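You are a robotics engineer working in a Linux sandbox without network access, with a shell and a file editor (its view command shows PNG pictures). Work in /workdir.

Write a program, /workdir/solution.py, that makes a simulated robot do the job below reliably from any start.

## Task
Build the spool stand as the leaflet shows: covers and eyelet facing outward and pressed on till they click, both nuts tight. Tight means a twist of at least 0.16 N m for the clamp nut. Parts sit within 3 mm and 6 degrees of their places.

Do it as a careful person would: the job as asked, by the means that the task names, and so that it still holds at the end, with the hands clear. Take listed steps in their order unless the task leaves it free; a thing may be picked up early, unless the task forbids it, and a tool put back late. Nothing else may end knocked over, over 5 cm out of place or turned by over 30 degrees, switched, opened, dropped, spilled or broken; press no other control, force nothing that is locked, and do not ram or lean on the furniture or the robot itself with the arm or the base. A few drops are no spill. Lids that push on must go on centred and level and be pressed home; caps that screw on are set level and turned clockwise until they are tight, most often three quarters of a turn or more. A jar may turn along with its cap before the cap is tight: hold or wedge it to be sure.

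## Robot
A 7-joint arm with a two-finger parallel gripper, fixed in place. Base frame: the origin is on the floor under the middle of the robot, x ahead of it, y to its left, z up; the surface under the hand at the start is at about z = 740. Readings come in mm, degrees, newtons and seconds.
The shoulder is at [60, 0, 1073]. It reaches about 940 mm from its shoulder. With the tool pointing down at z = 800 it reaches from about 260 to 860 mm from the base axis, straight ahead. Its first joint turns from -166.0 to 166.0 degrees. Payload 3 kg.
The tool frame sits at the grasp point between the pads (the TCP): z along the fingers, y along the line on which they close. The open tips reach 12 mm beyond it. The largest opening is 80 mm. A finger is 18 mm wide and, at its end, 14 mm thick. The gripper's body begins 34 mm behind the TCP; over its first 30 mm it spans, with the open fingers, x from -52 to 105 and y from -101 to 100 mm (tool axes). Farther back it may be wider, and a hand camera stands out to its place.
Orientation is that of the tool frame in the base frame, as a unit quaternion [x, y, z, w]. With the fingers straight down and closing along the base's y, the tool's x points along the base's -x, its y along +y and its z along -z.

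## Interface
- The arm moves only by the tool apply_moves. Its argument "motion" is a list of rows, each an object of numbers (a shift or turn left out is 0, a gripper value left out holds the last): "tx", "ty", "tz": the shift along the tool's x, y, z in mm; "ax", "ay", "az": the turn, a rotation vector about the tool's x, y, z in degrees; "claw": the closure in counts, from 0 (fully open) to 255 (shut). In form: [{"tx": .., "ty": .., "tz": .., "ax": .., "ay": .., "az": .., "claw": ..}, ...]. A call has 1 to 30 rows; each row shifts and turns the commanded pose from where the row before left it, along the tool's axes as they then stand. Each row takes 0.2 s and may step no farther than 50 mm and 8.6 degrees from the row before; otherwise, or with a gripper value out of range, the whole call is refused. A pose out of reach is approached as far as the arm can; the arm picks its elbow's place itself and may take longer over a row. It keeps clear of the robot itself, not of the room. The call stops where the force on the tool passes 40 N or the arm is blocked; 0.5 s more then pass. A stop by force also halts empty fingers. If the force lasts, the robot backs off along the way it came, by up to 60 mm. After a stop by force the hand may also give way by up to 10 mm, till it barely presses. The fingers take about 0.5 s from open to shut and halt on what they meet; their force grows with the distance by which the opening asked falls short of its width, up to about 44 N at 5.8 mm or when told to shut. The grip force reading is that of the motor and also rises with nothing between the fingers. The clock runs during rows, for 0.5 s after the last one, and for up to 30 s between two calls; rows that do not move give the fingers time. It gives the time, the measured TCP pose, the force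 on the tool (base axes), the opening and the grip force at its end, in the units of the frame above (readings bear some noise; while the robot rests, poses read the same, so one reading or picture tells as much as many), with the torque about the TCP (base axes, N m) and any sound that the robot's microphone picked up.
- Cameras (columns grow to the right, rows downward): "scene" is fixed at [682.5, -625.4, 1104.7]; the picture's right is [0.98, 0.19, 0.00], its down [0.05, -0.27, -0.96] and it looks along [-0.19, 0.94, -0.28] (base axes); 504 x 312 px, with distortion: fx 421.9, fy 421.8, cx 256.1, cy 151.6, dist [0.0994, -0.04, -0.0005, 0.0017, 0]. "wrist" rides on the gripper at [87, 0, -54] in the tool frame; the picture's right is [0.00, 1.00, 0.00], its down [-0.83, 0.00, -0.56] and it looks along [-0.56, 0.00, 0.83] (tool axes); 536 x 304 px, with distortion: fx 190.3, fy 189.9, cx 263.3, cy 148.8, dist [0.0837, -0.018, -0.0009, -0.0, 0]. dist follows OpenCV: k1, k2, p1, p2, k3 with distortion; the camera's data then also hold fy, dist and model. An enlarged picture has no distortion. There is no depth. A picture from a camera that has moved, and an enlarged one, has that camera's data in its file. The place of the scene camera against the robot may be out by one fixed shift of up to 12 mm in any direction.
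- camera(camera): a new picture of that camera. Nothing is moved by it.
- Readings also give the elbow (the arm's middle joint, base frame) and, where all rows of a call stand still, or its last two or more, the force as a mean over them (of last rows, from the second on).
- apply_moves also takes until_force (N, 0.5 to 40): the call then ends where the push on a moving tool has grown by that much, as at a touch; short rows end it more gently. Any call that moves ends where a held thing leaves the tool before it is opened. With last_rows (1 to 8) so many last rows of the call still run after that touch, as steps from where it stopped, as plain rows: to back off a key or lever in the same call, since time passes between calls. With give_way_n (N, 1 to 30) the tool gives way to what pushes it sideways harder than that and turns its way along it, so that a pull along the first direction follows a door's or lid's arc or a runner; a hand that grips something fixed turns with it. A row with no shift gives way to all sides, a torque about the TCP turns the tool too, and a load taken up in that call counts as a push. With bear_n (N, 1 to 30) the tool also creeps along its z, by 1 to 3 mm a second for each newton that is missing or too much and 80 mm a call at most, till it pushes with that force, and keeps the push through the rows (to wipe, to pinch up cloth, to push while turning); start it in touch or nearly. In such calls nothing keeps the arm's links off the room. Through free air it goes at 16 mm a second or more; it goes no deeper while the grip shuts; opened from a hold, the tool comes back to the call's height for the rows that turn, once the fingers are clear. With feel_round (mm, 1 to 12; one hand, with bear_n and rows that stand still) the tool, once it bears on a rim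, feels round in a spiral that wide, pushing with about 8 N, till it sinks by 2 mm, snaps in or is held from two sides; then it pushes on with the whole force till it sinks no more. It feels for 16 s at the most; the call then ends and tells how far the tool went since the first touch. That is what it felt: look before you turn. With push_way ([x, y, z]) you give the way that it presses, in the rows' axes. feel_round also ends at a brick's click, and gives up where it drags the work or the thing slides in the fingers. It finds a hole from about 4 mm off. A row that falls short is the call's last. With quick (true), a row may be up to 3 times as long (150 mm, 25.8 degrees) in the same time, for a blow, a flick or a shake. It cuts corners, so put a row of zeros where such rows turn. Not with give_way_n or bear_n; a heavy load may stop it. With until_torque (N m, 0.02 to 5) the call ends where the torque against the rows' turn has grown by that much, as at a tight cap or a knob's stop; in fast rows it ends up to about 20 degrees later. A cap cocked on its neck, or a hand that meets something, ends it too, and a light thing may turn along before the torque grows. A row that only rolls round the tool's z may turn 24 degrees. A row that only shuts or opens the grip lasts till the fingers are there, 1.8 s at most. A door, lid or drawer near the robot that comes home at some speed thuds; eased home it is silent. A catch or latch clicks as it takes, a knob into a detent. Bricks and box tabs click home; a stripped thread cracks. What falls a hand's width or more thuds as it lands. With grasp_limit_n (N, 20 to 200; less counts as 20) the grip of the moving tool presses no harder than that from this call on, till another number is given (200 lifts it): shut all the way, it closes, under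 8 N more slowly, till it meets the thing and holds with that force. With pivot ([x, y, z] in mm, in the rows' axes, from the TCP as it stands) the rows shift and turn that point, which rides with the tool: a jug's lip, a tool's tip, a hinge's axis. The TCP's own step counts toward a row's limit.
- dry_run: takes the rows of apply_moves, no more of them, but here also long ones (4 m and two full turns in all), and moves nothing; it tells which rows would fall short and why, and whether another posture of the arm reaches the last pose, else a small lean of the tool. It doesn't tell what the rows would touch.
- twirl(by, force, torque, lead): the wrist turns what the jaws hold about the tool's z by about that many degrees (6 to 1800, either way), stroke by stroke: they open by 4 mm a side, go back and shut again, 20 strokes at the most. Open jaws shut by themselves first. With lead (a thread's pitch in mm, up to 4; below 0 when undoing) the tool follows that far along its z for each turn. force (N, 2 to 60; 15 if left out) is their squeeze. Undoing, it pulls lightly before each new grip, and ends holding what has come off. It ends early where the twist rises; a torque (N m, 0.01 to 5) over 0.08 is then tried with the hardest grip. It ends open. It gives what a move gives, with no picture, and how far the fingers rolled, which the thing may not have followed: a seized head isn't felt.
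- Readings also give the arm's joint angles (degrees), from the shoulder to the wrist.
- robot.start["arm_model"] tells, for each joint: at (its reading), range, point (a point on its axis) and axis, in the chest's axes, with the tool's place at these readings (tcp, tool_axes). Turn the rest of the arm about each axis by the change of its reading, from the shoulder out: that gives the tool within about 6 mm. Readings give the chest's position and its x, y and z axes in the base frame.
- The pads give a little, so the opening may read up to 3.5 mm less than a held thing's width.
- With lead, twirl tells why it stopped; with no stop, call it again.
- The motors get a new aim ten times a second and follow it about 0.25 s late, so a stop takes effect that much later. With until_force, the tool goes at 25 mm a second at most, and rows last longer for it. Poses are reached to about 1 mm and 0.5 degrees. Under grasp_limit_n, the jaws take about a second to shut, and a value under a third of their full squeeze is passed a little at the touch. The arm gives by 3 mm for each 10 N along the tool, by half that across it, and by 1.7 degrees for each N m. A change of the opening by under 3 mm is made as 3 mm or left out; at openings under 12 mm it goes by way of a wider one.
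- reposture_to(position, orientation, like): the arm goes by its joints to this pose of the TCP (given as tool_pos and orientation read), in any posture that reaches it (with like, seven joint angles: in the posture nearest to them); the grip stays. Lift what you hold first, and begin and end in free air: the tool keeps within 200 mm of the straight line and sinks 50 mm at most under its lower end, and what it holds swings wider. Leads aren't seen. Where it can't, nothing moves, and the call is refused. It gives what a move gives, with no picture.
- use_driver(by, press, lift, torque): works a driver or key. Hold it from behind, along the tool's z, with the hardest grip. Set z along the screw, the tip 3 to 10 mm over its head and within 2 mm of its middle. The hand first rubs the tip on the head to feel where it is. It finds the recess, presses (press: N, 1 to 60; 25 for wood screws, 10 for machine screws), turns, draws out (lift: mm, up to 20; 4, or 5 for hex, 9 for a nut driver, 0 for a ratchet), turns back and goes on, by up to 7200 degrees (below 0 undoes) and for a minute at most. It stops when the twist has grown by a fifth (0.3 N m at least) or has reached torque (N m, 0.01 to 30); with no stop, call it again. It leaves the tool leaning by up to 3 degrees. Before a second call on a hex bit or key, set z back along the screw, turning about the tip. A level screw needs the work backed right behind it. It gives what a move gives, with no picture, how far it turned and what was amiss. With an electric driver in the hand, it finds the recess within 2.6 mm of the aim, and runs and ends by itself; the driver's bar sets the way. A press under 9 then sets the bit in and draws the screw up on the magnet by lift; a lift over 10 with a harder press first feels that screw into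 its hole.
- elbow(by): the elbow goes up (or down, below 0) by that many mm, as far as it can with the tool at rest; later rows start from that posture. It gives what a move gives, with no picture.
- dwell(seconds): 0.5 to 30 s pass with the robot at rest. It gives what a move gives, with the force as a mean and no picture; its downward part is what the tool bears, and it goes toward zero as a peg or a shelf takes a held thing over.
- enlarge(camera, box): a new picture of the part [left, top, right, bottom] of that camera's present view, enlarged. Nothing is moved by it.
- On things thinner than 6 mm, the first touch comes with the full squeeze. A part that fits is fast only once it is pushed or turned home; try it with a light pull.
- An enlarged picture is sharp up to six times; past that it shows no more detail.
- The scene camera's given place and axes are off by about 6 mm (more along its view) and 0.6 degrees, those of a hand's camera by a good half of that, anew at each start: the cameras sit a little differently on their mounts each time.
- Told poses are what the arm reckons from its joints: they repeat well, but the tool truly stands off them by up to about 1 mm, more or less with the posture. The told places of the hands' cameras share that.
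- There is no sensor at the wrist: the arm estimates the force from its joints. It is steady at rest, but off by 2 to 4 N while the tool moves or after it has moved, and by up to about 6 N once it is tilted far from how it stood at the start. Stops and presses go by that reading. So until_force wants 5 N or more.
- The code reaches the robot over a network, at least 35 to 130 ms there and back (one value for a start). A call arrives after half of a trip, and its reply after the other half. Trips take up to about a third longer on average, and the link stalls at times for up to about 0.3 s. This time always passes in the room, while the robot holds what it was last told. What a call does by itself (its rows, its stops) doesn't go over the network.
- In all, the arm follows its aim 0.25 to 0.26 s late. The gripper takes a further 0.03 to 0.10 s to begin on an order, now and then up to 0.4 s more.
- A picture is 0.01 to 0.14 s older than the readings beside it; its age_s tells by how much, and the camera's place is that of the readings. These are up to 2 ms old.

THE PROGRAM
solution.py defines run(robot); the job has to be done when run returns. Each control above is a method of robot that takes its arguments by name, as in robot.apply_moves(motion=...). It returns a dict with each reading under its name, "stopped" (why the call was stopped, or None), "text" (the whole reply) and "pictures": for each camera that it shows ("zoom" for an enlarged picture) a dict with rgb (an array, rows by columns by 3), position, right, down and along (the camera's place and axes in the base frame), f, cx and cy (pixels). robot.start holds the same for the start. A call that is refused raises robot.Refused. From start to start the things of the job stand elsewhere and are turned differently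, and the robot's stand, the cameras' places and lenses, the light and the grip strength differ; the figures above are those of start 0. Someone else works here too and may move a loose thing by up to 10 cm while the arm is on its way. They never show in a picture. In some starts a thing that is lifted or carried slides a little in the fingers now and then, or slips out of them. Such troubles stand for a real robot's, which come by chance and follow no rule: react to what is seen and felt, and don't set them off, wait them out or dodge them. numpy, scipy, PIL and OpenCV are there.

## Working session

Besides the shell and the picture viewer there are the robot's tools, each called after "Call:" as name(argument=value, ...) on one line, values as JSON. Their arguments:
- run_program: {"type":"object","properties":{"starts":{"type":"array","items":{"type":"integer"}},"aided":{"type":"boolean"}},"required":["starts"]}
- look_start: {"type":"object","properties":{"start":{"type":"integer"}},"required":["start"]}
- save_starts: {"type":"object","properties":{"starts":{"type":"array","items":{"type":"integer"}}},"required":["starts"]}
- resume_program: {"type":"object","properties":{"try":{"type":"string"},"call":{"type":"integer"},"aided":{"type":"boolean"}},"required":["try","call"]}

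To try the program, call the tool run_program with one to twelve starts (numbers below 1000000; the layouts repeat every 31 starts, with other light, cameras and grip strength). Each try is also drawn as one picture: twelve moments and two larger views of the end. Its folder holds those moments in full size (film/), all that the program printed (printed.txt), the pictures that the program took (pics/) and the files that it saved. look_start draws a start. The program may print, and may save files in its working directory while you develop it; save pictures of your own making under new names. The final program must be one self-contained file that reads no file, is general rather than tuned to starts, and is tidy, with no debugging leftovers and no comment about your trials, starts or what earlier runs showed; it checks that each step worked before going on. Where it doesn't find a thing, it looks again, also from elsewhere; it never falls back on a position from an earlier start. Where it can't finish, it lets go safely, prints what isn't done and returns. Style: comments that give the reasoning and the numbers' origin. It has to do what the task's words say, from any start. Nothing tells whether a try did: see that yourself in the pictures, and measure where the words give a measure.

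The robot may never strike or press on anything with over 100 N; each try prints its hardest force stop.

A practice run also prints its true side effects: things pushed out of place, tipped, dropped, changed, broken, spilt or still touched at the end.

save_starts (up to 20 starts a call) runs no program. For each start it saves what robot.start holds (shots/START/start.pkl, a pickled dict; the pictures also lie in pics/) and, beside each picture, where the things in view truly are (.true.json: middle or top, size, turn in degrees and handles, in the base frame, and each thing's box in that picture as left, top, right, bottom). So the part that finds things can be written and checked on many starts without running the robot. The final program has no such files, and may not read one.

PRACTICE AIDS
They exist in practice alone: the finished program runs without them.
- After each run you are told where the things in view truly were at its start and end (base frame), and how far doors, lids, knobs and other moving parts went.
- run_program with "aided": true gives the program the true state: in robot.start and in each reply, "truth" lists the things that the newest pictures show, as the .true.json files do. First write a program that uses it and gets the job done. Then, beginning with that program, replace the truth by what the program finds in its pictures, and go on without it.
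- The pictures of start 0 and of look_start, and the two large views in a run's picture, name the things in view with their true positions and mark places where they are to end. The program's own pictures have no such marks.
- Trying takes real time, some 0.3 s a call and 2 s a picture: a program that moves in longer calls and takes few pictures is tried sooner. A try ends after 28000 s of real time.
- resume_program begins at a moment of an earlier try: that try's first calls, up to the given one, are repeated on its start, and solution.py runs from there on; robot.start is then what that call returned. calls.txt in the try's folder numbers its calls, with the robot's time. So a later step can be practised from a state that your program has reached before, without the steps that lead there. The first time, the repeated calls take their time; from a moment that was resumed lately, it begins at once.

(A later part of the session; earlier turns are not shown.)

```bash
cd /workdir; cat dev/h_cell.py
```

```text
from e_find import *  # build:drop
from g_plan import *  # build:drop


# ---------------------------------------------------------------- the table, as far as it is known

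class Part:
    """A part and its last known pose. seat: its pose on the base, once it is built in."""

    def __init__(self, kind, T, views=()):
        self.kind, self.shape, self.pose, self.views = kind, kind.shape, T, list(views)
        self.seat, self.shunned = None, []
        self.perch = T    # while it is held: where it was taken from, or is about to be set down

    @property
    def middle(self):
        return apply(self.pose, self.shape.middle)


class Cell:
    """Knows where things are, looks at them with the hand's camera, and gets about among them."""

    def __init__(self, robot):
        self.robot, self.arm = robot, Arm(robot)
        picture = robot.start["pictures"]["wrist"]
        self.lens = picture["f"], np.array([picture["cx"], picture["cy"]]), picture["dist"]
        self.frame = np.array(picture["rgb"].shape[1::-1], float)
        self.camera = inverse(self.arm.pose) @ View(picture).told
        self.mount, self.grey = np.eye(4), None
        self.boards, self.base, self.leaflet, self.parts = [], None, None, []
        self.fixed, self.rests = Heights(), Heights()
        self.held = self.grasp = None
        self.surveyed = self.bumped = False
        self.last_seen = {}    # by kind, where a part was before it went missing
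        self.phantoms = []    # places where a part seemed to be, but wasn't found from close by

    # ---- pictures

    def picture(self, middle, half_width):
        half = self.frame / self.frame[0] * np.clip(half_width, self.frame[0] / 12, self.frame[0] / 2)
        middle = np.clip(middle, half, self.frame - half)
        corners = np.clip(np.r_[middle - half, middle + half], 0, np.tile(self.frame, 2))
        reply = self.robot.enlarge(camera="wrist", box=corners.tolist())
        view = View(reply["pictures"]["zoom"], self.mount)
        view.add_screen(fingers(round(self.arm.opening)), self.arm.pose, 1.2 if self.parts else 4)
        return view

    def close_up(self, points, border=6):
        """An enlarged picture that takes in the points and some mm round them."""
        f, centre, (k1, k2, *_) = self.lens
        local = apply(inverse(self.arm.pose @ self.camera @ self.mount), points)
        depth = np.maximum(local[:, 2:], 20)
        rays = np.clip(local[:, :2] / depth, -1.4, 1.4)
        square = (rays ** 2).sum(1, keepdims=True)
        pixels = np.clip(centre + f * rays * (1 + k1 * square + k2 * square ** 2), 0, self.frame)
        half = np.ptp(pixels, axis=0) / 2 + border * f / depth.mean()
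        return self.picture((pixels.min(0) + pixels.max(0)) / 2,
                            (half * self.frame[0] / self.frame).max())

    def overview(self, tiles=True):
        """The whole picture, and the part of it above the fingers at twice the size."""
        views = [self.picture(self.frame / 2, self.frame[0] / 2)]
        spots = box((0.34, 0.66), (0.25, 0.53), (0,))[:, :2] if tiles else []
        return views + [self.picture(self.frame * spot, self.frame[0] / 4) for spot in spots]

    def look_down_on(self, point, height):
        """Puts the camera over the point, the fingers out of the way on its far side, if it can.

        Nothing is known of what stands round the table, so the hand stays over the work.
        """
        outside = self.from_work(point)
        point = point - outside * max(0, 1 - 230 / max(np.linalg.norm(outside), 1))
        azimuth, heights = heading(point - self.arm.reach.shoulder), self.heights().widened(8)
        for back, side in itertools.product(range(0, 300, 40), (0, 40, -40)):
            R = upright(azimuth + side) @ turn(Y, 14)
            T = pose(R, np.r_[point[:2], TABLE + height] - (back - 20) * turn(Z, azimuth) @ X)
            if self.arm.reach.strain(T)[0] < 0.7 and self.room([T], heights) > 15 and self.way_to(T):
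                self.travel(T, None if self.held else 80)
                return True
        return False

    # ---- room

    def heights(self, without=None):
        heights = Heights(self.fixed.z)
        if self.base is not None:
            heights.add(BASE, self.base)
        for part in self.parts:
            if part not in (without, self.held):
                heights.add(part.shape, part.pose)
        return heights

    def from_work(self, point):
        """The level step to a point from the nearest middle of a board or of the base."""
        return min(((point - T[:3, 3]) * (1, 1, 0) for T in self.boards + [self.base]), key=np.linalg.norm)

    def on_stand(self, part):
        """Whether a loose part lies over the middle of the base, where it is in the way."""
        return (abs(apply(inverse(self.base) @ part.pose, part.shape.hull)[:, :2]) < (70, 75)).all(1).any()

    def screens(self, subject=None):
        """The things that may hide a part or the base."""
        things = [(p.shape, p.pose, 0.7) for p in self.parts if p is not subject]
        if subject is None:
            return [t for t in things if np.linalg.norm(t[1][:3, 3] - self.base[:3, 3]) < 250]
        things = [t for t in things if np.linalg.norm(t[1][:3, 3] - subject.middle) < 160]
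        # The guide's socket is as black as a nut, and one would seem to fit in its hollow.
        return things + [(BASE, self.base, 0.3)] + [(SOCKET_BLOCK, self.base, 0)] * (subject.shape is NUT)

    def is_hidden(self, part):
        """Whether other things hide most of a part from the hand's camera."""
        eye, points = (self.arm.pose @ self.camera)[:3, 3], apply(part.pose, part.shape.points)
        return np.any([shape.hides(apply(inverse(T), eye), apply(inverse(T), points), grow)
                       for shape, T, grow in self.screens(part)], axis=0).mean() > 0.6

    def room(self, tools, heights):
        points = [HAND_POINTS, fingers(round(self.arm.opening)).points]
        if self.held:
            points.append(apply(inverse(self.grasp.tool), self.held.shape.points))
        return heights.gaps(np.array(tools), np.vstack(points)).min()

    def way_to(self, goal):
        """The lowest way that is free, so that a part that slips can't fall far; None if none is.

        The table ends just before the boards, so a held part is kept over them if it can be.
        """
        arm, heights, free = self.arm, self.heights().widened(5), []
        ways = itertools.product((0, 15, 30, 50, 80, 120, 170, 240), (0, 30, 60, 130, 220))
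        for rise, bow in sorted(ways, key=lambda w: w[0] + 0.3 * w[1]):
            low = min(arm.place[2], goal[2, 3]) + rise
            start, end = (shifted(T, max(0, low - T[2, 3]) * Z) for T in (arm.pose, goal))
            path = [start] + arm.sweep(start, end, bow)
            spare = arm.reach.posture(np.array(path))[0]
            if (self.room(path, heights) > 10 and spare.max() < max(410, spare[0] + 1)
                    and spare.min() > min(5, spare[0] - 1)):
                # A stop takes effect 0.25 s late, so the way down ends at a pace that can't hit hard.
                drop = end[2, 3] - goal[2, 3]
                free.append(path + [shifted(goal, up * Z) for up in (24, 16, 8, 0) if up < drop + 1])
                if not self.held or self.overhang(path) < max(0, self.overhang([start, end])) + 3:
                    return free[-1]
        LOG('  overhang', [round(self.overhang(p)) for p in free]) if free else 0  # build:dev
        return min(free, key=self.overhang, default=None)

    def overhang(self, tools):
        """How far the TCP gets outside the outline round both boards."""
        corners = np.vstack([apply(T, BOARD.hull) for T in self.boards])
        rim = ConvexHull(corners[:, :2]).equations
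        return (np.array(tools)[:, :2, 3] @ rim[:, :2].T + rim[:, 2]).max()

    def travel(self, goal, opening=None):
        arm = self.arm
        if opening is not None and abs(opening - arm.opening) > 1:
            arm.jaws(opening)
        if abs(arm.joints[2]) > 80:
            self.raise_elbow()
        self.go(goal)
        if np.linalg.norm(arm.place - goal[:3, 3]) > 6:
            self.raise_elbow()
            raise Setback("the arm fell short")

    def go(self, goal):
        if not (path := self.way_to(goal)):
            raise Setback("no free way")
        self.move(path, still=1)

    def raise_elbow(self):
        """Ways are planned with the elbow up and the third joint near 0, but the arm may let it stray.

        The tool swings about while the posture changes, so that is done well above the leaflet.
        """
        azimuth = heading(self.arm.place - self.arm.reach.shoulder)
        T = pose(upright(azimuth), turn(Z, azimuth) @ (540, 0, TABLE + 350))
        LOG('  raise elbow', self.arm.joints)  # build:dev
        self.go(T)
        if self.arm.place[2] > TABLE + 320:
            self.arm.read(self.robot.reposture_to(
                position=T[:3, 3].tolist(), orientation=Rotation.from_matrix(T[:3, :3]).as_quat().tolist(),
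                like=[float(azimuth), 10, 0, 100, 0, 70, 0]))
            self.carry()

    def move(self, poses, **options):
        done = self.arm.follow(poses, **options)
        self.carry()
        if not done:
            self.bumped = "force" in self.arm.reply["stopped"]
            raise Setback(self.arm.reply["stopped"])

    def carry(self):
        if self.held:
            self.held.pose = self.arm.pose @ inverse(self.grasp.tool)

    # ---- the first look round

    def survey(self):
        """Finds the boards, the base, the leaflet and the parts, and how the camera sits."""
        self.mount, self.parts = np.eye(4), []
        views = self.find_furniture()
        self.find_mount(views)
        self.fixed = Heights()
        for board in self.boards:
            self.fixed.add(BOARD, board)
        self.mark_leaflet(views)
        self.mark_clutter(views, "cloth")
        places = [T[:3, 3] + out * level(T[:3, 3]) for out in (0, 110, -110) for T in self.boards]
        close = []
        for i, place in enumerate(places + [self.base[:3, 3]]):
            fresh = self.glance(place, 230, views)
            views, close = fresh[:1] + views, close + fresh
            if i > 0 and len(self.parts) == sum(k.count for k in KINDS):
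                break
        for view, part in itertools.product(close, self.parts):
            if not part.kind.rest:
                view.add_screen(part.shape, part.pose, 3)
        for board in self.boards:
            self.mark_clutter(close, "wood", board)
        self.surveyed = True

    def find_furniture(self):
        """Swings round at the start's height till the boards and the base between them are seen."""
        scene = View(self.robot.start["pictures"]["scene"])
        wood = np.argwhere(colour_mask(scene, "wood", table_colour([scene])))[:, ::-1]
        wood = scene.on_plane(wood, TABLE)
        wood = wood[np.linalg.norm(wood[:, :2], axis=1) < 1000]
        ahead = heading(wood.mean(0) if len(wood) else self.arm.place)
        views = []
        for aside in (-25, 5, 35, 65, -55):
            azimuth = ahead + aside
            self.travel(pose(upright(azimuth) @ turn(Y, 14), turn(Z, azimuth) @ (570, 0, TABLE + 295)))
            views += self.overview(tiles=False)
            if len(views) >= 3:
                self.grey = table_colour(views)
                self.boards = find_boards(views, self.grey)
                if len(self.boards) == 2:
                    base, quality = find_base(views, np.mean(self.boards, axis=0)[:3, 3])
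                    LOG('base', ahead, base[:3, 3].round(), round(quality, 2))  # build:dev
                    if quality > 0.3:
                        self.base = base
                        self.mark_leaflet(views)
                        return views
        raise Setback("the boards and the base weren't found")

    def mark_leaflet(self, views):
        middle = np.mean(self.boards, axis=0)[:3, 3]
        out = level(np.cross(Z, self.boards[0][:3, 3] - self.boards[1][:3, 3]))
        out *= np.sign(out @ middle)
        self.leaflet = find_leaflet(views, middle + 190 * out, heading(out) - 90)
        LOG('leaflet', self.leaflet[:3, 3].round())  # build:dev
        # Its sheet has a thickness, and its foot a lip.
        for forward in (0, 4):
            self.fixed.add(LEAFLET, self.leaflet @ pose(p=-forward * Y))

    def find_mount(self, views):
        """Turns the wrist over the base: what seems to swing round shows how the camera sits."""
        toward = level(self.base[:3, 3] - self.arm.reach.shoulder)
        close = []
        for spin in (-100, -20, 60, 140, 175):
            T = pose(upright(heading(toward) + spin), self.base[:3, 3] + 125 * Z)
            T = shifted(T, -55 * toward)
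            if self.arm.reach.strain(T)[0] < 1 and self.room([T], self.heights().widened(10)) > 10:
                self.travel(T, 80)
                close.append(self.close_up(apply(self.base, BASE.hull), 10))
        if len(close) < 3:
            raise Setback("no room to look round the base")
        mount, base = rough_mount(close, self.base)
        for view in views:
            view.pose = view.told @ mount
        things = [[BASE, base]] + [[BOARD, fit(BOARD, T, views, LEVEL, (8, 5, 3))[0]] for T in self.boards]
        mount = calibrate(close + views, things, mount)
        LOG('mount', mount[:3, 3].round(2), rotation_vector(mount[:3, :3]).round(2), 'base', things[0][1][:3, 3].round(1), round(heading(things[0][1][:, 0]), 1), [round(match(BASE, things[0][1], [v]), 2) for v in close])  # build:dev
        if np.median([match(BASE, things[0][1], [view]) for view in close]) < 0.5:
            raise Setback("the pictures of the base don't agree")
        self.mount, (base, *self.boards) = mount, (T for _, T in things)
        self.base = base_way_round(base, close)

    def mark_clutter(self, views, colour, board=None):
        """Raises the map under cloth, or where a board shows no wood: there it has rests."""
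        points = box(np.arange(-200, 1300, 2), np.arange(-800, 1200, 2), (TABLE + BOARD_THICK,))
        if board is not None:
            points = apply(board, grid((122, 142), 1.4)) + BOARD_THICK * Z
        seen, coloured = np.zeros((2, len(points)))
        for view in views:
            pixels = view.project(points).round().astype(int)
            inside = view.inside(pixels)
            at = pixels[inside, 1], pixels[inside, 0]
            seen[inside] += view.open[at]
            coloured[inside] += colour_mask(view, colour, self.grey)[at]
        marks = Heights(np.zeros_like(self.fixed.z))
        marks.z[marks.cells(points[(seen > 0) & ((coloured > 0.5 * seen) == (board is None))])] = 1
        marks.z = cv2.morphologyEx(marks.z, cv2.MORPH_OPEN, np.ones((3, 3) if board is not None else (7, 7)))
        if board is None:
            self.fixed.z = np.maximum(self.fixed.z, marks.widened(5).z * (TABLE + 100))
        else:
            self.rests.z = np.maximum(self.rests.z, marks.z * (TABLE + BOARD_THICK + FIXTURE))

    def ground(self, points):
        """The height of the table, board or base plate under the points; near an edge, the lower."""
        z = np.full(len(points), TABLE)
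        plates = [(self.base, (82, 97), PLATE)] + [(T, (127, 147), BOARD_THICK) for T in self.boards]
        for T, half, top in plates:
            z[(abs(apply(inverse(T), points)[:, :2]) < half).all(1)] = TABLE + top
        return z

    def find_parts(self, kind, fresh, earlier=(), doubt=0.0):
        """Adds the parts of a kind that the fresh pictures show and that aren't known yet."""
        found = []
        for place, guesses in self.seeds(kind, fresh) if self.missing(kind) else ():
            T, merit, near = self.examine(kind, place, earlier, guesses)
            # The patch may be only a piece of the part, which then runs out of the picture.
            if merit > 0.28 and not near.inside(near.project(apply(T, kind.shape.hull))).all():
                again = self.examine(kind, apply(T, kind.shape.middle), earlier)
                T, merit, near = max((T, merit, near), again, key=lambda f: f[1])
            LOG(' seed', kind.name, len(guesses), place[:2].round(), round(merit, 2), None if T is None else (apply(T, kind.shape.middle).round(1), T[2, :3].round(2)))  # build:dev
            merit -= 0.15 * sum(np.linalg.norm((place - other)[:2]) < 20 for other in self.phantoms)
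            # Black and white are no sure signs, so more is asked of nuts and covers. The straight
            # edges of a bar that has fallen onto the stand fit fairly well at any height.
            asked = {"nut": 0.7, "cover": 0.55, "bar": 0.66 if self.surveyed else 0.47}.get(kind.name, 0.47)
            if merit > asked - doubt:
                found.append((merit, Part(kind, T, [near])))
        for _, part in sorted(found, key=lambda f: -f[0]):
            if self.missing(kind) and all(np.linalg.norm(part.middle - p.middle) > 10 for p in self.parts):
                self.parts.append(part)

    def seeds(self, kind, fresh):
        """The places where an unknown part of a kind may be, each with any guesses at its pose."""
        alike = [(p.shape, p.pose) for p in self.parts if p.kind is kind and self.surveyed]
        patches = blobs([view.without(alike) for view in fresh], kind.name, self.grey, TABLE + 16,
                        *kind.patch_sides())
        if self.surveyed and kind.name == "bearing":
            # One that has fallen may stand on its edge, and then shows no blue from above.
            patches += [(place, view) for place, view in
                        blobs(fresh[1:], "steel", self.grey, TABLE + 16, (5, 28), (15, 36))
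                        if self.rests.at(place) == TABLE]
        known = [(p.shape, p.pose, 4) for p in self.parts] + [(LEAFLET, self.leaflet, 8)]
        if kind.name == "nut" and not self.surveyed:
            known.append((BASE, self.base, 6))
        seeds = []
        for place, view in patches:
            if not (any(np.linalg.norm(place - other) < 6 + 0.4 * kind.shape.radius for other, _ in seeds)
                    or any(shape.hides(apply(inverse(T), view.eye), apply(inverse(T), [place]), grow)[0]
                           for shape, T, grow in known)):
                seeds.append((place, []))
        if self.surveyed and kind.name == "cover":
            view = fresh[0].without(alike + [(LEAFLET, self.leaflet)])
            if guesses := guess_standing(kind, view, self.grey):
                seeds.append((apply(guesses[0], COVER.middle), guesses))
        return [seed for seed in seeds if np.linalg.norm(self.from_work(seed[0])) < 340]

    def examine(self, kind, place, earlier, guesses=()):
        """Enlarges a place. Returns the likeliest pose of such a part there, its merit, and the picture."""
        near = self.close_up(circle(place, kind.shape.radius, 12), 10)
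        others = [v for v in seeing(earlier, place, 0) if np.linalg.norm(v.eye - near.eye) > 80]
        screens = self.screens(Part(kind, pose(p=place)))
        # Rails and covers have one outline, so those that are built in would draw the guess to them.
        built = [(p.shape, p.pose) for p in self.parts if p.seat is not None and p.shape in (RAIL, COVER)]
        guesses = [*guesses, *guess_resting(kind, place, near.without(built), self.ground)]
        return *recognise(kind, guesses, near, others[:3], self.grey, self.ground, screens), near

    # ---- looking again

    def locate(self, part, span=5):
        """Corrects a loose part's pose from where the hand is; False if it isn't within span."""
        view = self.close_up(apply(part.pose, part.shape.hull), span + 3)
        kind, screens = part.kind, self.screens(part)

        def judged(T):
            T, quality = bed(kind, right_way_round(kind, T, view, screens), view, self.ground, screens)
            share = colour_share(kind, T, view, self.grey) if kind.name in COLOURS else 1
            return T, quality * (0.45 + 0.55 * share) * plausible(kind.shape, T, view, screens, 0)

        T, quality = fit_resting(kind, part.pose, [view], screens, span, 0.3 if span <= 5 else 1.5)
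        if part.views and span <= 5:
            both = fit_resting(kind, T, [view] + part.views, screens, 1.5, 0.3)[0]
            # The newest picture has the last word, since the arm's errors change with its posture.
            both, agreed = fit(part.shape, both, [view], (1, 1, 0.1, 0.05, 0.05, 1), (0.7, 0.5), screens)
            if agreed > quality - 0.06:
                T = both
        T, quality = judged(T)
        # It may have toppled. A nut looks so much alike either way up that less doubt is enough.
        below, margin = (0.85, 0.05) if part.shape is NUT else (0.62, 0.15)
        if quality < below:
            guesses = guess_resting(kind, apply(T, part.shape.middle), view, self.ground)
            other = recognise(kind, guesses, view, [], self.grey, self.ground, screens)[0]
            if other is not None:
                LOG('  toppled?', round(quality, 2), round(judged(other)[1], 2), other[2, :3].round(2))  # build:dev
                T, quality = max((T, quality), judged(other), key=lambda f: f[1] + margin * (f[0] is T))
        KEEP('locate', view, kind=part.kind.name, T=part.pose, found=T, tool=self.arm.pose, opening=self.arm.opening, grey=self.grey)  # build:dev
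        SHOW('locate', view, [(part.shape, T)], screens)  # build:dev
        LOG('  locate', part.kind.name, span, round(quality, 2), (apply(T, part.shape.middle) - part.middle).round(1), apply(T, part.shape.middle).round(1), T[2, :3].round(2))  # build:dev
        if quality < (0.42 if span <= 5 else 0.55):
            return False
        part.pose, part.views = kind.twins(T)[0], [view] + part.views[-1:] * (span <= 5)
        return True

    def forget(self, part):
        """Strikes off a part that isn't where it was taken to be; the search for it starts there."""
        self.parts.remove(part)
        self.last_seen[part.kind] = part.middle
        if part is self.held:
            self.held = self.grasp = None

    def place_base(self, T):
        self.base = T
        for part in self.parts:
            if part.seat is not None:
                part.pose = T @ part.seat

    def locate_base(self, around):
        """Corrects the base's pose from where the hand is, and returns the picture."""
        view = self.close_up(circle(around, 70, 8), 0)
        flat = pose(turn(Z, heading(self.base[:, 0])), (*self.base[:2, 3], TABLE))
        start = scan(BASE, [flat], grid(6, 0.75), [view], 0.75)[0]
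        T, quality = best_fit(BASE, [flat, start], [view], (2, 2, 0.3, 0.1, 0.1, 1.5),
                              (2, 1.5, 1, 0.7, 0.5), self.screens())
        LOG('  base', round(quality, 2), (T[:3, 3] - self.base[:3, 3]).round(2), rotation_vector(T[:3, :3] @ self.base[:3, :3].T).round(2), round(T[2, 3], 2))  # build:dev
        # From close by, few of its edges show, so a jump has to be borne out by a better fit.
        if quality < (0.35 if np.linalg.norm((T - self.base)[:2, 3]) < 2.5 else 0.52):
            SHOW('nobase', view, [(BASE, T)], self.screens())  # build:dev
            self.find_base_again()
            raise Setback("the base wasn't where it had been")
        self.place_base(T)
        return view

    def find_base_again(self):
        self.move([shifted(self.arm.pose, 40 * Z)])
        self.look_down_on(self.base[:3, 3], 230)
        views = self.overview(tiles=False)
        T, quality = find_base(views, self.base[:3, 3])
        LOG('  base again', round(quality, 2), T[:3, 3].round(), heading(T[:, 0]))  # build:dev
        if quality > 0.33:
            self.place_base(T if T[:3, 0] @ self.base[:3, 0] > 0 else T @ pose(turn(Z, 180)))

    def glance(self, place, height=190, earlier=(), doubt=0.0):
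        """Looks down on a place and brings the list of parts up to date. Returns the pictures."""
        if not self.look_down_on(place, height):
            return []
        fresh = self.overview()
        for part in list(self.parts):
            if part.seat is None and part is not self.held and self.is_gone(part, fresh):
                LOG('  gone', part.kind.name)  # build:dev
                self.forget(part)
        for kind in KINDS:
            self.find_parts(kind, fresh, earlier, doubt)
        return fresh

    def search(self, kind):
        """Looks over the table, first where one was last seen, till all parts of a kind are known.

        A part that is still missing after a round is accepted on a poorer likeness.
        """
        point = self.last_seen.get(kind, self.base[:3, 3])
        middles = sorted((T[:3, 3] for T in self.boards + [self.base]),
                         key=lambda p: np.linalg.norm(p - point))
        around = [point + far * turn(Z, a) @ level(point)
                  for far, count in ((90, 3), (240, 6)) for a in range(0, 360, 360 // count)]
        ends = [p + out * level(p) for p in middles for out in (120, -120)]
        earlier = []
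        for doubt, place in ([(0, p) for p in [point] + around[:3] + middles + around[3:]]
                             + [(0.13, p) for p in [point] + ends]):
            earlier += self.glance(place, 190, earlier, doubt)[:1]
            if place is around[2] and kind.shape.radius > 50:
                self.search_stand(kind)
            if not self.missing(kind):
                break
        else:
            self.phantoms = []
        self.last_seen.pop(kind, None)

    def search_stand(self, kind):
        """Looks from three sides for a long part that has fallen across the stand."""
        middle, screens = self.base[:3, 3], self.screens()
        for aside in (0, 70, -70):
            if self.missing(kind) and self.look_down_on(middle + aside * self.base[:3, 0], 190):
                view = self.close_up(circle(middle, 110, 12), 0)
                T, merit = find_heaped(kind.shape, view, self.base, screens + [(BASE, self.base, 0.3)])
                LOG(' heaped', kind.name, round(merit, 2), None if T is None else (apply(T, kind.shape.middle).round(1), T[2, :3].round(2)))  # build:dev
                SHOW('heaped', view, [(kind.shape, T)] if T is not None else [])  # build:dev
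                if merit > 0.62:
                    self.parts.append(Part(kind, T, [view]))

    def missing(self, kind):
        return kind.count - sum(p.kind is kind for p in self.parts)

    def is_gone(self, part, views):
        """Whether one of the pictures gives a clear sight of the part's place, and it is empty."""
        for view in seeing(views, part.middle, 0):
            edges = view.visible_edges(part.shape, part.pose, self.screens(part))[0]
            if (view.inside(view.project(apply(part.pose, part.shape.hull))).all()
                    and len(edges) > 0.3 * len(part.shape.points)
                    and view.scale(part.middle) * part.shape.radius > 12):
                return (colour_share(part.kind, part.pose, view, self.grey) < 0.3
                        and match(part.shape, part.pose, [view], self.screens(part)) < 0.6)
        return False
```

```bash
cd /workdir; cat dev/f_kinds.py dev/b_shapes.py
```

```text
from b_shapes import *  # build:drop


# ---------------------------------------------------------------- parts and ways to hold them

class Grasp:
    """The tool's pose in the part's frame, the width held, and the gap for each finger.

    play: for a grasp with which the part can be built in, how far the pads may be off before
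    they are in the way. It is 0 for any other.
    """

    def __init__(self, tool, width, gap, weakness=0.0, play=0.0):
        self.tool, self.width, self.gap = tool, width, gap
        self.weakness, self.play, self.final = weakness, play, play > 0
        self.opening = min(80, round(width + 2 * gap, 1))
        self.intended, self.known = tool, True

    def fits(self, opening):
        """The pads give by up to 3.5 mm."""
        return -4 < opening - self.width < 2

    def likeness(self, other):
        """1 for a grasp whose tips go to the same two places, falling off over about a finger's width."""
        apart = np.linalg.norm(apply(self.tool, TIP * Z) - apply(other.tool, TIP * Z))
        return abs(self.tool[:3, 1] @ other.tool[:3, 1]) * np.exp(-apart / FINGER)

    def slid(self, tool):
        """This grasp as it has turned out."""
        grasp = Grasp(tool, self.width, self.gap, self.weakness, self.play)
        grasp.intended, grasp.known = self.intended, self.known
        grasp.final = (np.linalg.norm((tool - self.intended)[:3, 3]) < self.play
                       and swing(tool, self.intended) < 7)
        return grasp


class Grip:
    """Two opposite faces of a part, on a raster of half millimetres across the closing line.

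    middle: a point midway between them. enough: the mm2 of contact that give a good hold.
    """

    PAD = np.array([(s * x, z) for x, z in PAD_OUTLINE for s in (-1, 1)])

    def __init__(self, shape, axis, middle, width, gap, enough):
        self.shape, self.axis, self.width, self.gap, self.enough = shape, axis, width, gap, enough
        top = Y if axis is Z else Z
        self.plane = np.array([np.cross(axis, top), top])
        self.cells = box(*[np.arange(-90, 91) / 2] * 2, (0,))[:, 1::-1]
        self.points = middle + self.cells @ self.plane

        def solid(at):
            return (shape.distance(self.points + at * axis) < 0).astype(np.float32)

        self.faces = [solid(s * (width / 2 - 0.35)) for s in (-1, 1)]
        self.blocked = np.max([solid(s * (width / 2 + d)) for s in (-1, 1)
                               for d in np.linspace(0.6, gap + FINGER, 6)], axis=0)

    def leaning(self, angle):
        return axes(y=self.axis, z=turn(self.axis, angle) @ -self.plane[1])

    def hold(self, R):
        """For the TCP at each point, the share of a good hold; 0 where the fingers can't get in."""
        def overlap(raster, outline):
            kernel = np.zeros((141, 141), np.float32)
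            corners = outline @ R[:, ::2].T @ self.plane.T
            cv2.fillConvexPoly(kernel, cv2.convexHull((corners * 2 + 70.5).astype(np.int32)), 1)
            return cv2.filter2D(raster.reshape(181, 181), -1, kernel,
                                borderType=cv2.BORDER_CONSTANT).ravel() / 4

        way_in = np.vstack([self.PAD + 1.1 * unit(self.PAD), [(-11, -32), (11, -32)]])
        free = overlap(self.blocked, way_in) < 0.1
        free &= self.points @ R[:, 2] - (self.shape.hull @ R[:, 2]).min() < 31
        return free * np.minimum(*(overlap(face, self.PAD) for face in self.faces)) / self.enough

    def weakness(self, hold):
        return 3 * np.maximum(0, 1 - hold) + 0.8 * (self.gap < 2) + 10 / self.enough

    def best(self, ups):
        """For each lean that suits one of these ways of resting, the grasps with the best hold."""
        for angle in range(0, 360, 3):
            R = self.leaning(angle)
            suited = [up for up in ups if abs(up @ self.axis) < 0.2 and -R[:, 2] @ up > 0.44]
            # Only a grasp that serves for two ways of resting needs a finely chosen lean.
            if not suited or len(suited) == 1 and angle % 15:
                continue
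            hold = self.hold(R)
            tips = np.array([self.points @ up + (self.PAD @ R[:, ::2].T @ up).min()
                             - (self.shape.hull @ up).min() for up in suited])
            astray = np.linalg.norm(self.cells + 6 * self.plane @ R[:, 2], axis=1)
            merit = np.minimum(hold, 1) + 0.015 * tips.sum(0) - 0.001 * astray ** 2
            chosen = {np.where(ok, merit, -99).argmax() for floor in (-2.5, 1.3, 3)
                      if (ok := (hold > 0.45) & (tips.min(0) > floor)).any()}
            for i in sorted(chosen):
                yield Grasp(pose(R, self.points[i]), self.width, self.gap, self.weakness(hold[i]))

    def every(self):
        """The width and gap, tool poses 10 degrees and 2 mm apart that get any hold, and their weakness."""
        tools, weakness = [], []
        for R in map(self.leaning, range(0, 360, 10)):
            hold = self.hold(R)
            some = np.flatnonzero((hold > 0.3) & (self.cells % 2 == 0).all(1))
            tools += [pose(R @ flip, self.points[i]) for flip in (np.eye(3), turn(Z, 180)) for i in some]
            # Far from its middle, the part's weight turns it in the fingers.
            far = np.linalg.norm(self.points[some] + 6 * R[:, 2] - self.shape.middle, axis=1)
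            weakness += 2 * list(self.weakness(hold[some]) + far / 25)
        return self.width, self.gap, np.array(tools), np.array(weakness)


class Kind:
    """What the parts of one kind have in common.

    ups: the directions of the part that can be on top when it rests; the first is the usual one.
    grips: the pairs of faces that it is held by, as Grip takes them.
    finals: (axis, TCP, width, gap, play, any weakness) of the grasps from above that build it in.
    rest: the height of the rest that the boards have for it.
    holes: where both faces have one outline, the rims that only one shows, and the plate's middle.
    askew, spares: further directions that can be on top after a fall, and further grips for then.
    """

    def __init__(self, name, shape, count, ups, grips, finals, built_up=Y, round=False,
                 reversible=False, rest=0.0, holes=None, askew=(), spares=()):
        self.name, self.shape, self.count, self.ups = name, shape, count, unit(ups)
        self.grips, self.finals, self.built_up = grips, finals, built_up
        self.round, self.reversible, self.rest, self.holes = round, reversible, rest, holes
        self.lies, self.spares = unit([*ups, *askew]), spares

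    def resting(self, up, yaw, place):
        """The pose of a part that has its own direction up on top, and its foot at place."""
        R = turn(Z, yaw) @ axes(y=np.cross(up, Z if abs(up[0]) > 0.7 else X), z=up).T
        return pose(R, place - np.r_[(R @ self.shape.middle)[:2], (self.shape.hull @ up).min()])

    def twins(self, T):
        """The poses that can't be told from T. A round part on its side has its y on top."""
        poses = [T]
        if self.round and abs(T[2, 2]) > 0.7:
            poses = [T @ pose(turn(Z, a)) for a in range(0, 360, 15)]
        elif self.round:
            poses = [pose(axes(x=np.cross(Z, T[:3, 2]), z=T[:3, 2]), T[:3, 3])]
        if self.reversible:
            poses += [P @ turned(np.eye(4), turn(Y, 180), self.shape.middle) for P in poses]
        return poses

    def patch_sides(self):
        """Ranges for the short and the long side of the patch that the part makes in a picture."""
        thin, wide, long = np.sort(np.ptp(self.shape.hull, axis=0))
        least = 3 if self.name == "bearing" else 3 + 0.5 * (wide if self.round else thin)
        return (least, 1.3 * wide + 8), (0.6 * long, 1.2 * long + 12)

    def grasps(self):
        found = [Grasp(pose(axes(y=axis, z=-self.built_up), point), width, gap, *weakness, play=play)
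                 for axis, point, width, gap, play, *weakness in self.finals]
        found += [grasp for grip in self.grips for grasp in Grip(self.shape, *grip).best(self.ups)]
        return found + [Grasp(g.tool @ pose(turn(Z, 180)), g.width, g.gap, g.weakness, g.play)
                        for g in found]

    def all_holds(self):
        return [Grip(self.shape, *grip).every() for grip in self.grips + list(self.spares)]


# The notch takes one finger with 1.2 mm to spare on each side. Nothing else on a cover can be
# gripped lengthwise, as a quarter turn about its length needs.
NOTCH = (8.6 + 57) / 2, 57 - 8.6, 1.3
KINDS = [
    Kind("rail", RAIL, 2, [Z, Y, (0, 0.13, -1)],
         [(X, (0, 6, 8), 60, 4, 70)]
         + [(X, (s * NOTCH[0], 29, 2.4), *NOTCH[1:], 30) for s in (-1, 1)]
         + [(Y, (x, 12.05, 9), 23.7, 4, 70) for x in (-20, 0, 20)]
         + [(Y, (x, 30.05, 2.4), 35.3, 4, 50) for x in (-48, 48)],
         # A pad right over the notch, which is as wide as it is, would wedge in it.
         [(Z, (x, 27.5, 6.65), 13.3, 3.5, 3) for x in (-6, 6)],
         askew=[(0, 1, 0.9), (0, 1, -0.9)],
         spares=[(Z, (0, 18, 6.65), 13.3, 3.5, 70)] + [(Z, (x, 30, 2.4), 4.8, 4, 70) for x in (-45, 45)]),
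    Kind("bearing", BEARING, 4, [Z, Y], [(X, (0, 0, 3.5), 21.8, 3, 34), (Z, (0, 0, 3.5), 6.5, 4, 60)],
         [(X, (0, 6.5, 7), 21.8, 2.5, 2.5)], round=True, reversible=True, rest=3.5),
    Kind("cover", COVER, 2, [Z, Y, -Z],
         [(X, (s * NOTCH[0], 17, 2.5), *NOTCH[1:], 32) for s in (-1, 1)]
         + [(Y, (x, 17.65, 2.5), 35.3, 4, 60) for x in (-42, 42)],
         [(X, (s * NOTCH[0], 27, 2.5), *NOTCH[1:], 3.5) for s in (-1, 1)],
         rest=8, holes=(COVER_HOLES, 2.5),
         spares=[(Z, (x, 17, thick / 2), thick, 4, 70) for x in (-42, 42) for thick in (5, 7.5)]),
    Kind("bar", BAR, 1, [Z], [(Y, (0, 0, 4), 15.8, 4, 90)], [(Y, (0, 0, 13.4), 15.8, 4, 3)],
         built_up=Z, reversible=True, rest=6, spares=[(Z, (0, 0, 4), 8, 4, 90)]),
    Kind("nut", NUT, 2, [Z, Y, -Z], [(X, (0, 0, 8), 23.5, 4, 45), (Z, (0, 0, 6.5), 13, 4, 40)],
         [(X, (0, 0, 16.4), 23.5, 4, 3)], built_up=Z, round=True),
    Kind("guide", GUIDE, 1, [Z, Y, -Z, (1, 0.03, 0), (-1, 0.03, 0)],
         [(X, (0, 24, 5), 21.8, 4, 80), (X, (0, 45, 5), 23.8, 4, 42), (Y, (0, 28.6, 5), 56.6, 4, 42),
          (Z, (0, 28, 5), 9.8, 4, 90)],
         # Its round head can roll between the pads, so the flat faces are the first choice.
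         [(Z, (0, 46, 5), 9.8, 4, 3), (X, (0, 48, 5), 23.8, 4, 3, 5)], holes=(GUIDE_MOUTH, 5)),
    Kind("eyelet", EYELET, 1, [Z, Y, -Z],
         [(X, (0, 0, 11.5), 15.9, 3.5, 32), (Z, (0, 0, 8.05), 15.5, 4, 40)],
         [(X, (0, 6.3, 16.8), 15.9, 3, 2.5)], round=True, askew=[(0, 1, 0.4)])]
from a_geom import *  # build:drop


# ---------------------------------------------------------------- the things
# All sizes were measured by fitting these models to enlarged pictures (to about 0.2 mm).
# A part's own frame is that of the part lying face up: x along it, z out of its face, and y
# the way that points up once it is built in.

def mirrored(blocks):
    return list(blocks) + [b * (-1, 1, 1) for b in blocks]


def side_plate(y, thick):
    """The outline that rails and covers share: two lobes, and a notch for the bar between."""
    z = (0, thick)
    slope = [(8.6, y + 13.2), (30.2, y + 13.2), (30.2, y + 33.4), (8.6, y + 20.4)]
    return mirrored([box((30.2, 57), (y, y + 35.3), z), prism(slope, z)]) + [
        box((-30.2, 30.2), (y, y + 13.2), z)]


def socket(x, y, a, b):
    """A pocket of 2a by 2b on the base: walls of 4 mm, with a 1.2 mm chamfer at the mouth."""
    wall = [(0, 8), (4, 8), (4, 20), (1.2, 20), (0, 18.8)]
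    return [np.array([(x + (i * (a + d)), y + j * (b + d), z) for d, z in wall for i, j in side])
            for side in (((1, 1), (1, -1)), ((-1, 1), (-1, -1)),
                         ((1, 1), (-1, 1)), ((1, -1), (-1, -1)))]


def rounded(a, b, r):
    return [(i * (a - r + r * np.cos(t)), j * (b - r + r * np.sin(t)))
            for i in (-1, 1) for j in (-1, 1) for t in np.linspace(0, np.pi / 2, 6)]


TABLE = 740    # the task's figure
PIN_X, PIN_Y, PIN_TIP = 42, 33.9, 18    # the rail's pins
SLOT_X, POST_X, SOCKET_Y = 28.35, 68, -82.1
PLATE, SHOULDER, STUD_TOP = 8, 34.3, 54.4    # heights on the base
BOARD_THICK, FIXTURE = 8, 9    # a board, and the tallest rest on it

BASE_PLATE = Shape([prism(rounded(85, 100, 12), (0, PLATE))], step=3)
BASE = Shape(
    BASE_PLATE.corners + socket(SLOT_X, 0, 7.3, 30.4)
    + socket(-SLOT_X, 0, 7.3, 30.4) + socket(0, SOCKET_Y, 8.4, 5.4),
    [(s * POST_X, 0, *rod) for s in (-1, 1)
     for rod in ((6.05, PLATE, SHOULDER), (2.9, SHOULDER, STUD_TOP - 0.4))], step=3)
SOCKET = Shape(socket(0, SOCKET_Y, 8.4, 5.4))
SOCKET_BLOCK = Shape([SOCKET.hull])
RAIL = Shape(
    side_plate(12.4, 4.8) + [box((-30, 30), (0.2, 12.1), (0, 13.9)),
                             box((-28, 28), (12.1, 23.9), (0, 13.3))],
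    [(s * PIN_X, PIN_Y, 3.85, 4.8, PIN_TIP - 1) for s in (-1, 1)],
    [(s * PIN_X, PIN_Y, 2.9, PIN_TIP) for s in (-1, 1)])
COVER = Shape(side_plate(0, 5), [(s * PIN_X, 21.5, 7.95, 5, 7.5) for s in (-1, 1)],
              [(s * PIN_X, 21.5, 4.6, 0) for s in (-1, 1)])
COVER_HOLES = Shape(side_plate(0, 5), rings=[(s * PIN_X, 21.5, 4.6, 0) for s in (-1, 1)], step=1,
                    skip=lambda p: np.hypot(abs(p[:, 0]) - PIN_X, p[:, 1] - 21.5) > 5)
COVER_RIM = np.array([(x, np.interp(abs(x), (8.6, 8.7, 30.2, 30.3), (13.2, 20.4, 33.4, 35.3)), 2.5)
                      for x in range(-55, 56, 5)])
# Only its ends show where the bar is lengthwise, so its long edges are mostly left out.
BAR = Shape([box((-79, 79), (-7.9, 7.9), (0, 8))],
            rings=[(s * POST_X, 0, 3.6, z) for s in (-1, 1) for z in (0, 8)], step=1,
            skip=lambda p: (abs(p[:, 0]) < 63) & (abs(p[:, 0]) % 7 > 1))
GUIDE = Shape([box((-8, 8), (0.3, 12), (0.1, 10)), box((-10.9, 10.9), (12, 36), (0.1, 10))],
              [(0, 45, 11.9, 0.1, 9.85)], [(0, 45, 6.2, 10), (0, 45, 2, 0)], step=1.3)
GUIDE_MOUTH = Shape([box((-10.9, 10.9), (12, 57), (0.1, 9.9))], rings=[(0, 45, 6.2, 10)], step=1,
                    skip=lambda p: p[:, 2] < 9.95)
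EYELET = Shape(rods=[(0, 0, 4.9, 0.3, 7.1), (0, 0, 7.93, 7.1, 15.8)],
               rings=[(0, 0, 3.46, 16)], step=1)
NUT = Shape(rods=[(0, 0, 8, 0, 3), (0, 0, 11.75, 3, 13)],
            rings=[(0, 0, 3.3, z) for z in (0, 13)], step=1)
NUT_HOLE = Shape(rods=[(0, 0, 11.75, 0.1, 12.9)], rings=[(0, 0, 3.3, z) for z in (0, 13)], step=0.7,
                 skip=lambda p: np.hypot(p[:, 0], p[:, 1]) > 4)
BEARING = Shape(rods=[(0, 0, 11, 0.25, 6.75)],
                rings=[(0, 0, r, z) for r in (9.26, 5.72) for z in (0, 7)], step=1)
RING = Shape(rods=[(0, 0, 11, 0, 8)], rings=[(0, 0, 5.6, 8)], step=1)    # the eyelet's rest
BOARD = Shape([box((-130, 130), (-150, 150), (0, BOARD_THICK))], step=8)
LEAFLET = Shape([np.array([(x, y + d, z) for x in (-210, 210) for y, z in ((0, 0), (135, 265))
                           for d in (0, 2)])], step=8)

# The hand in the tool frame: the figures of the data sheet, filled in from pictures of it.
TIP, PAD, FINGER = 12.4, 8.75, 14.7    # beyond the TCP; half the pad's width; the tip's thickness
PAD_OUTLINE = (PAD - 2.5, TIP), (PAD, TIP - 2.5), (PAD, -5.5)


def finger_blocks(opening):
    w = opening / 2
    tip = [(s * x, w + y, z) for x, z in PAD_OUTLINE for s in (-1, 1) for y in (0, FINGER)]
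    shank = [(s * x, w + y, z) for s in (-1, 1) for x, y, z in (
        (PAD, 8, -5.5), (PAD, FINGER, -5.5), (10, 26, -22.5), (10.5, 26, -34), (10.5, 11, -34))]
    return [np.array(b) * (1, s, 1) for b in (tip, shank) for s in (-1, 1)]


@functools.lru_cache(None)
def fingers(opening):
    return Shape(finger_blocks(opening), step=4)


# Body, the box at its back, the camera, and the flange and wrist above them. The box and the
# camera are drawn 23 mm too tall, which covers the hand's straight way in and out of a grasp.
HAND = Shape([
    np.vstack([box((-x, x), (-y, y), (z,)) for x, y, z in (
        (18, 96, -34), (22, 102, -42), (31, 102, -110))]),
    box((-52, -28), (-16, 16), (-105, -44.5)),
    np.array([(x, y, z) for y in (-15, 15)
              for x, z in ((76, -63), (96, -50), (110, -71), (110, -94), (28, -118), (28, -95))]),
    box((-55, 55), (-100, 100), (-170, -110)), box((-55, 55), (-55, 55), (-280, -170))], step=11)
HAND_POINTS = box(range(-32, 97, 16), range(-96, 97, 16), range(-99, -34, 16))
HAND_POINTS = np.vstack([HAND.points, *HAND.corners, HAND_POINTS[HAND.distance(HAND_POINTS) < 0]])
```

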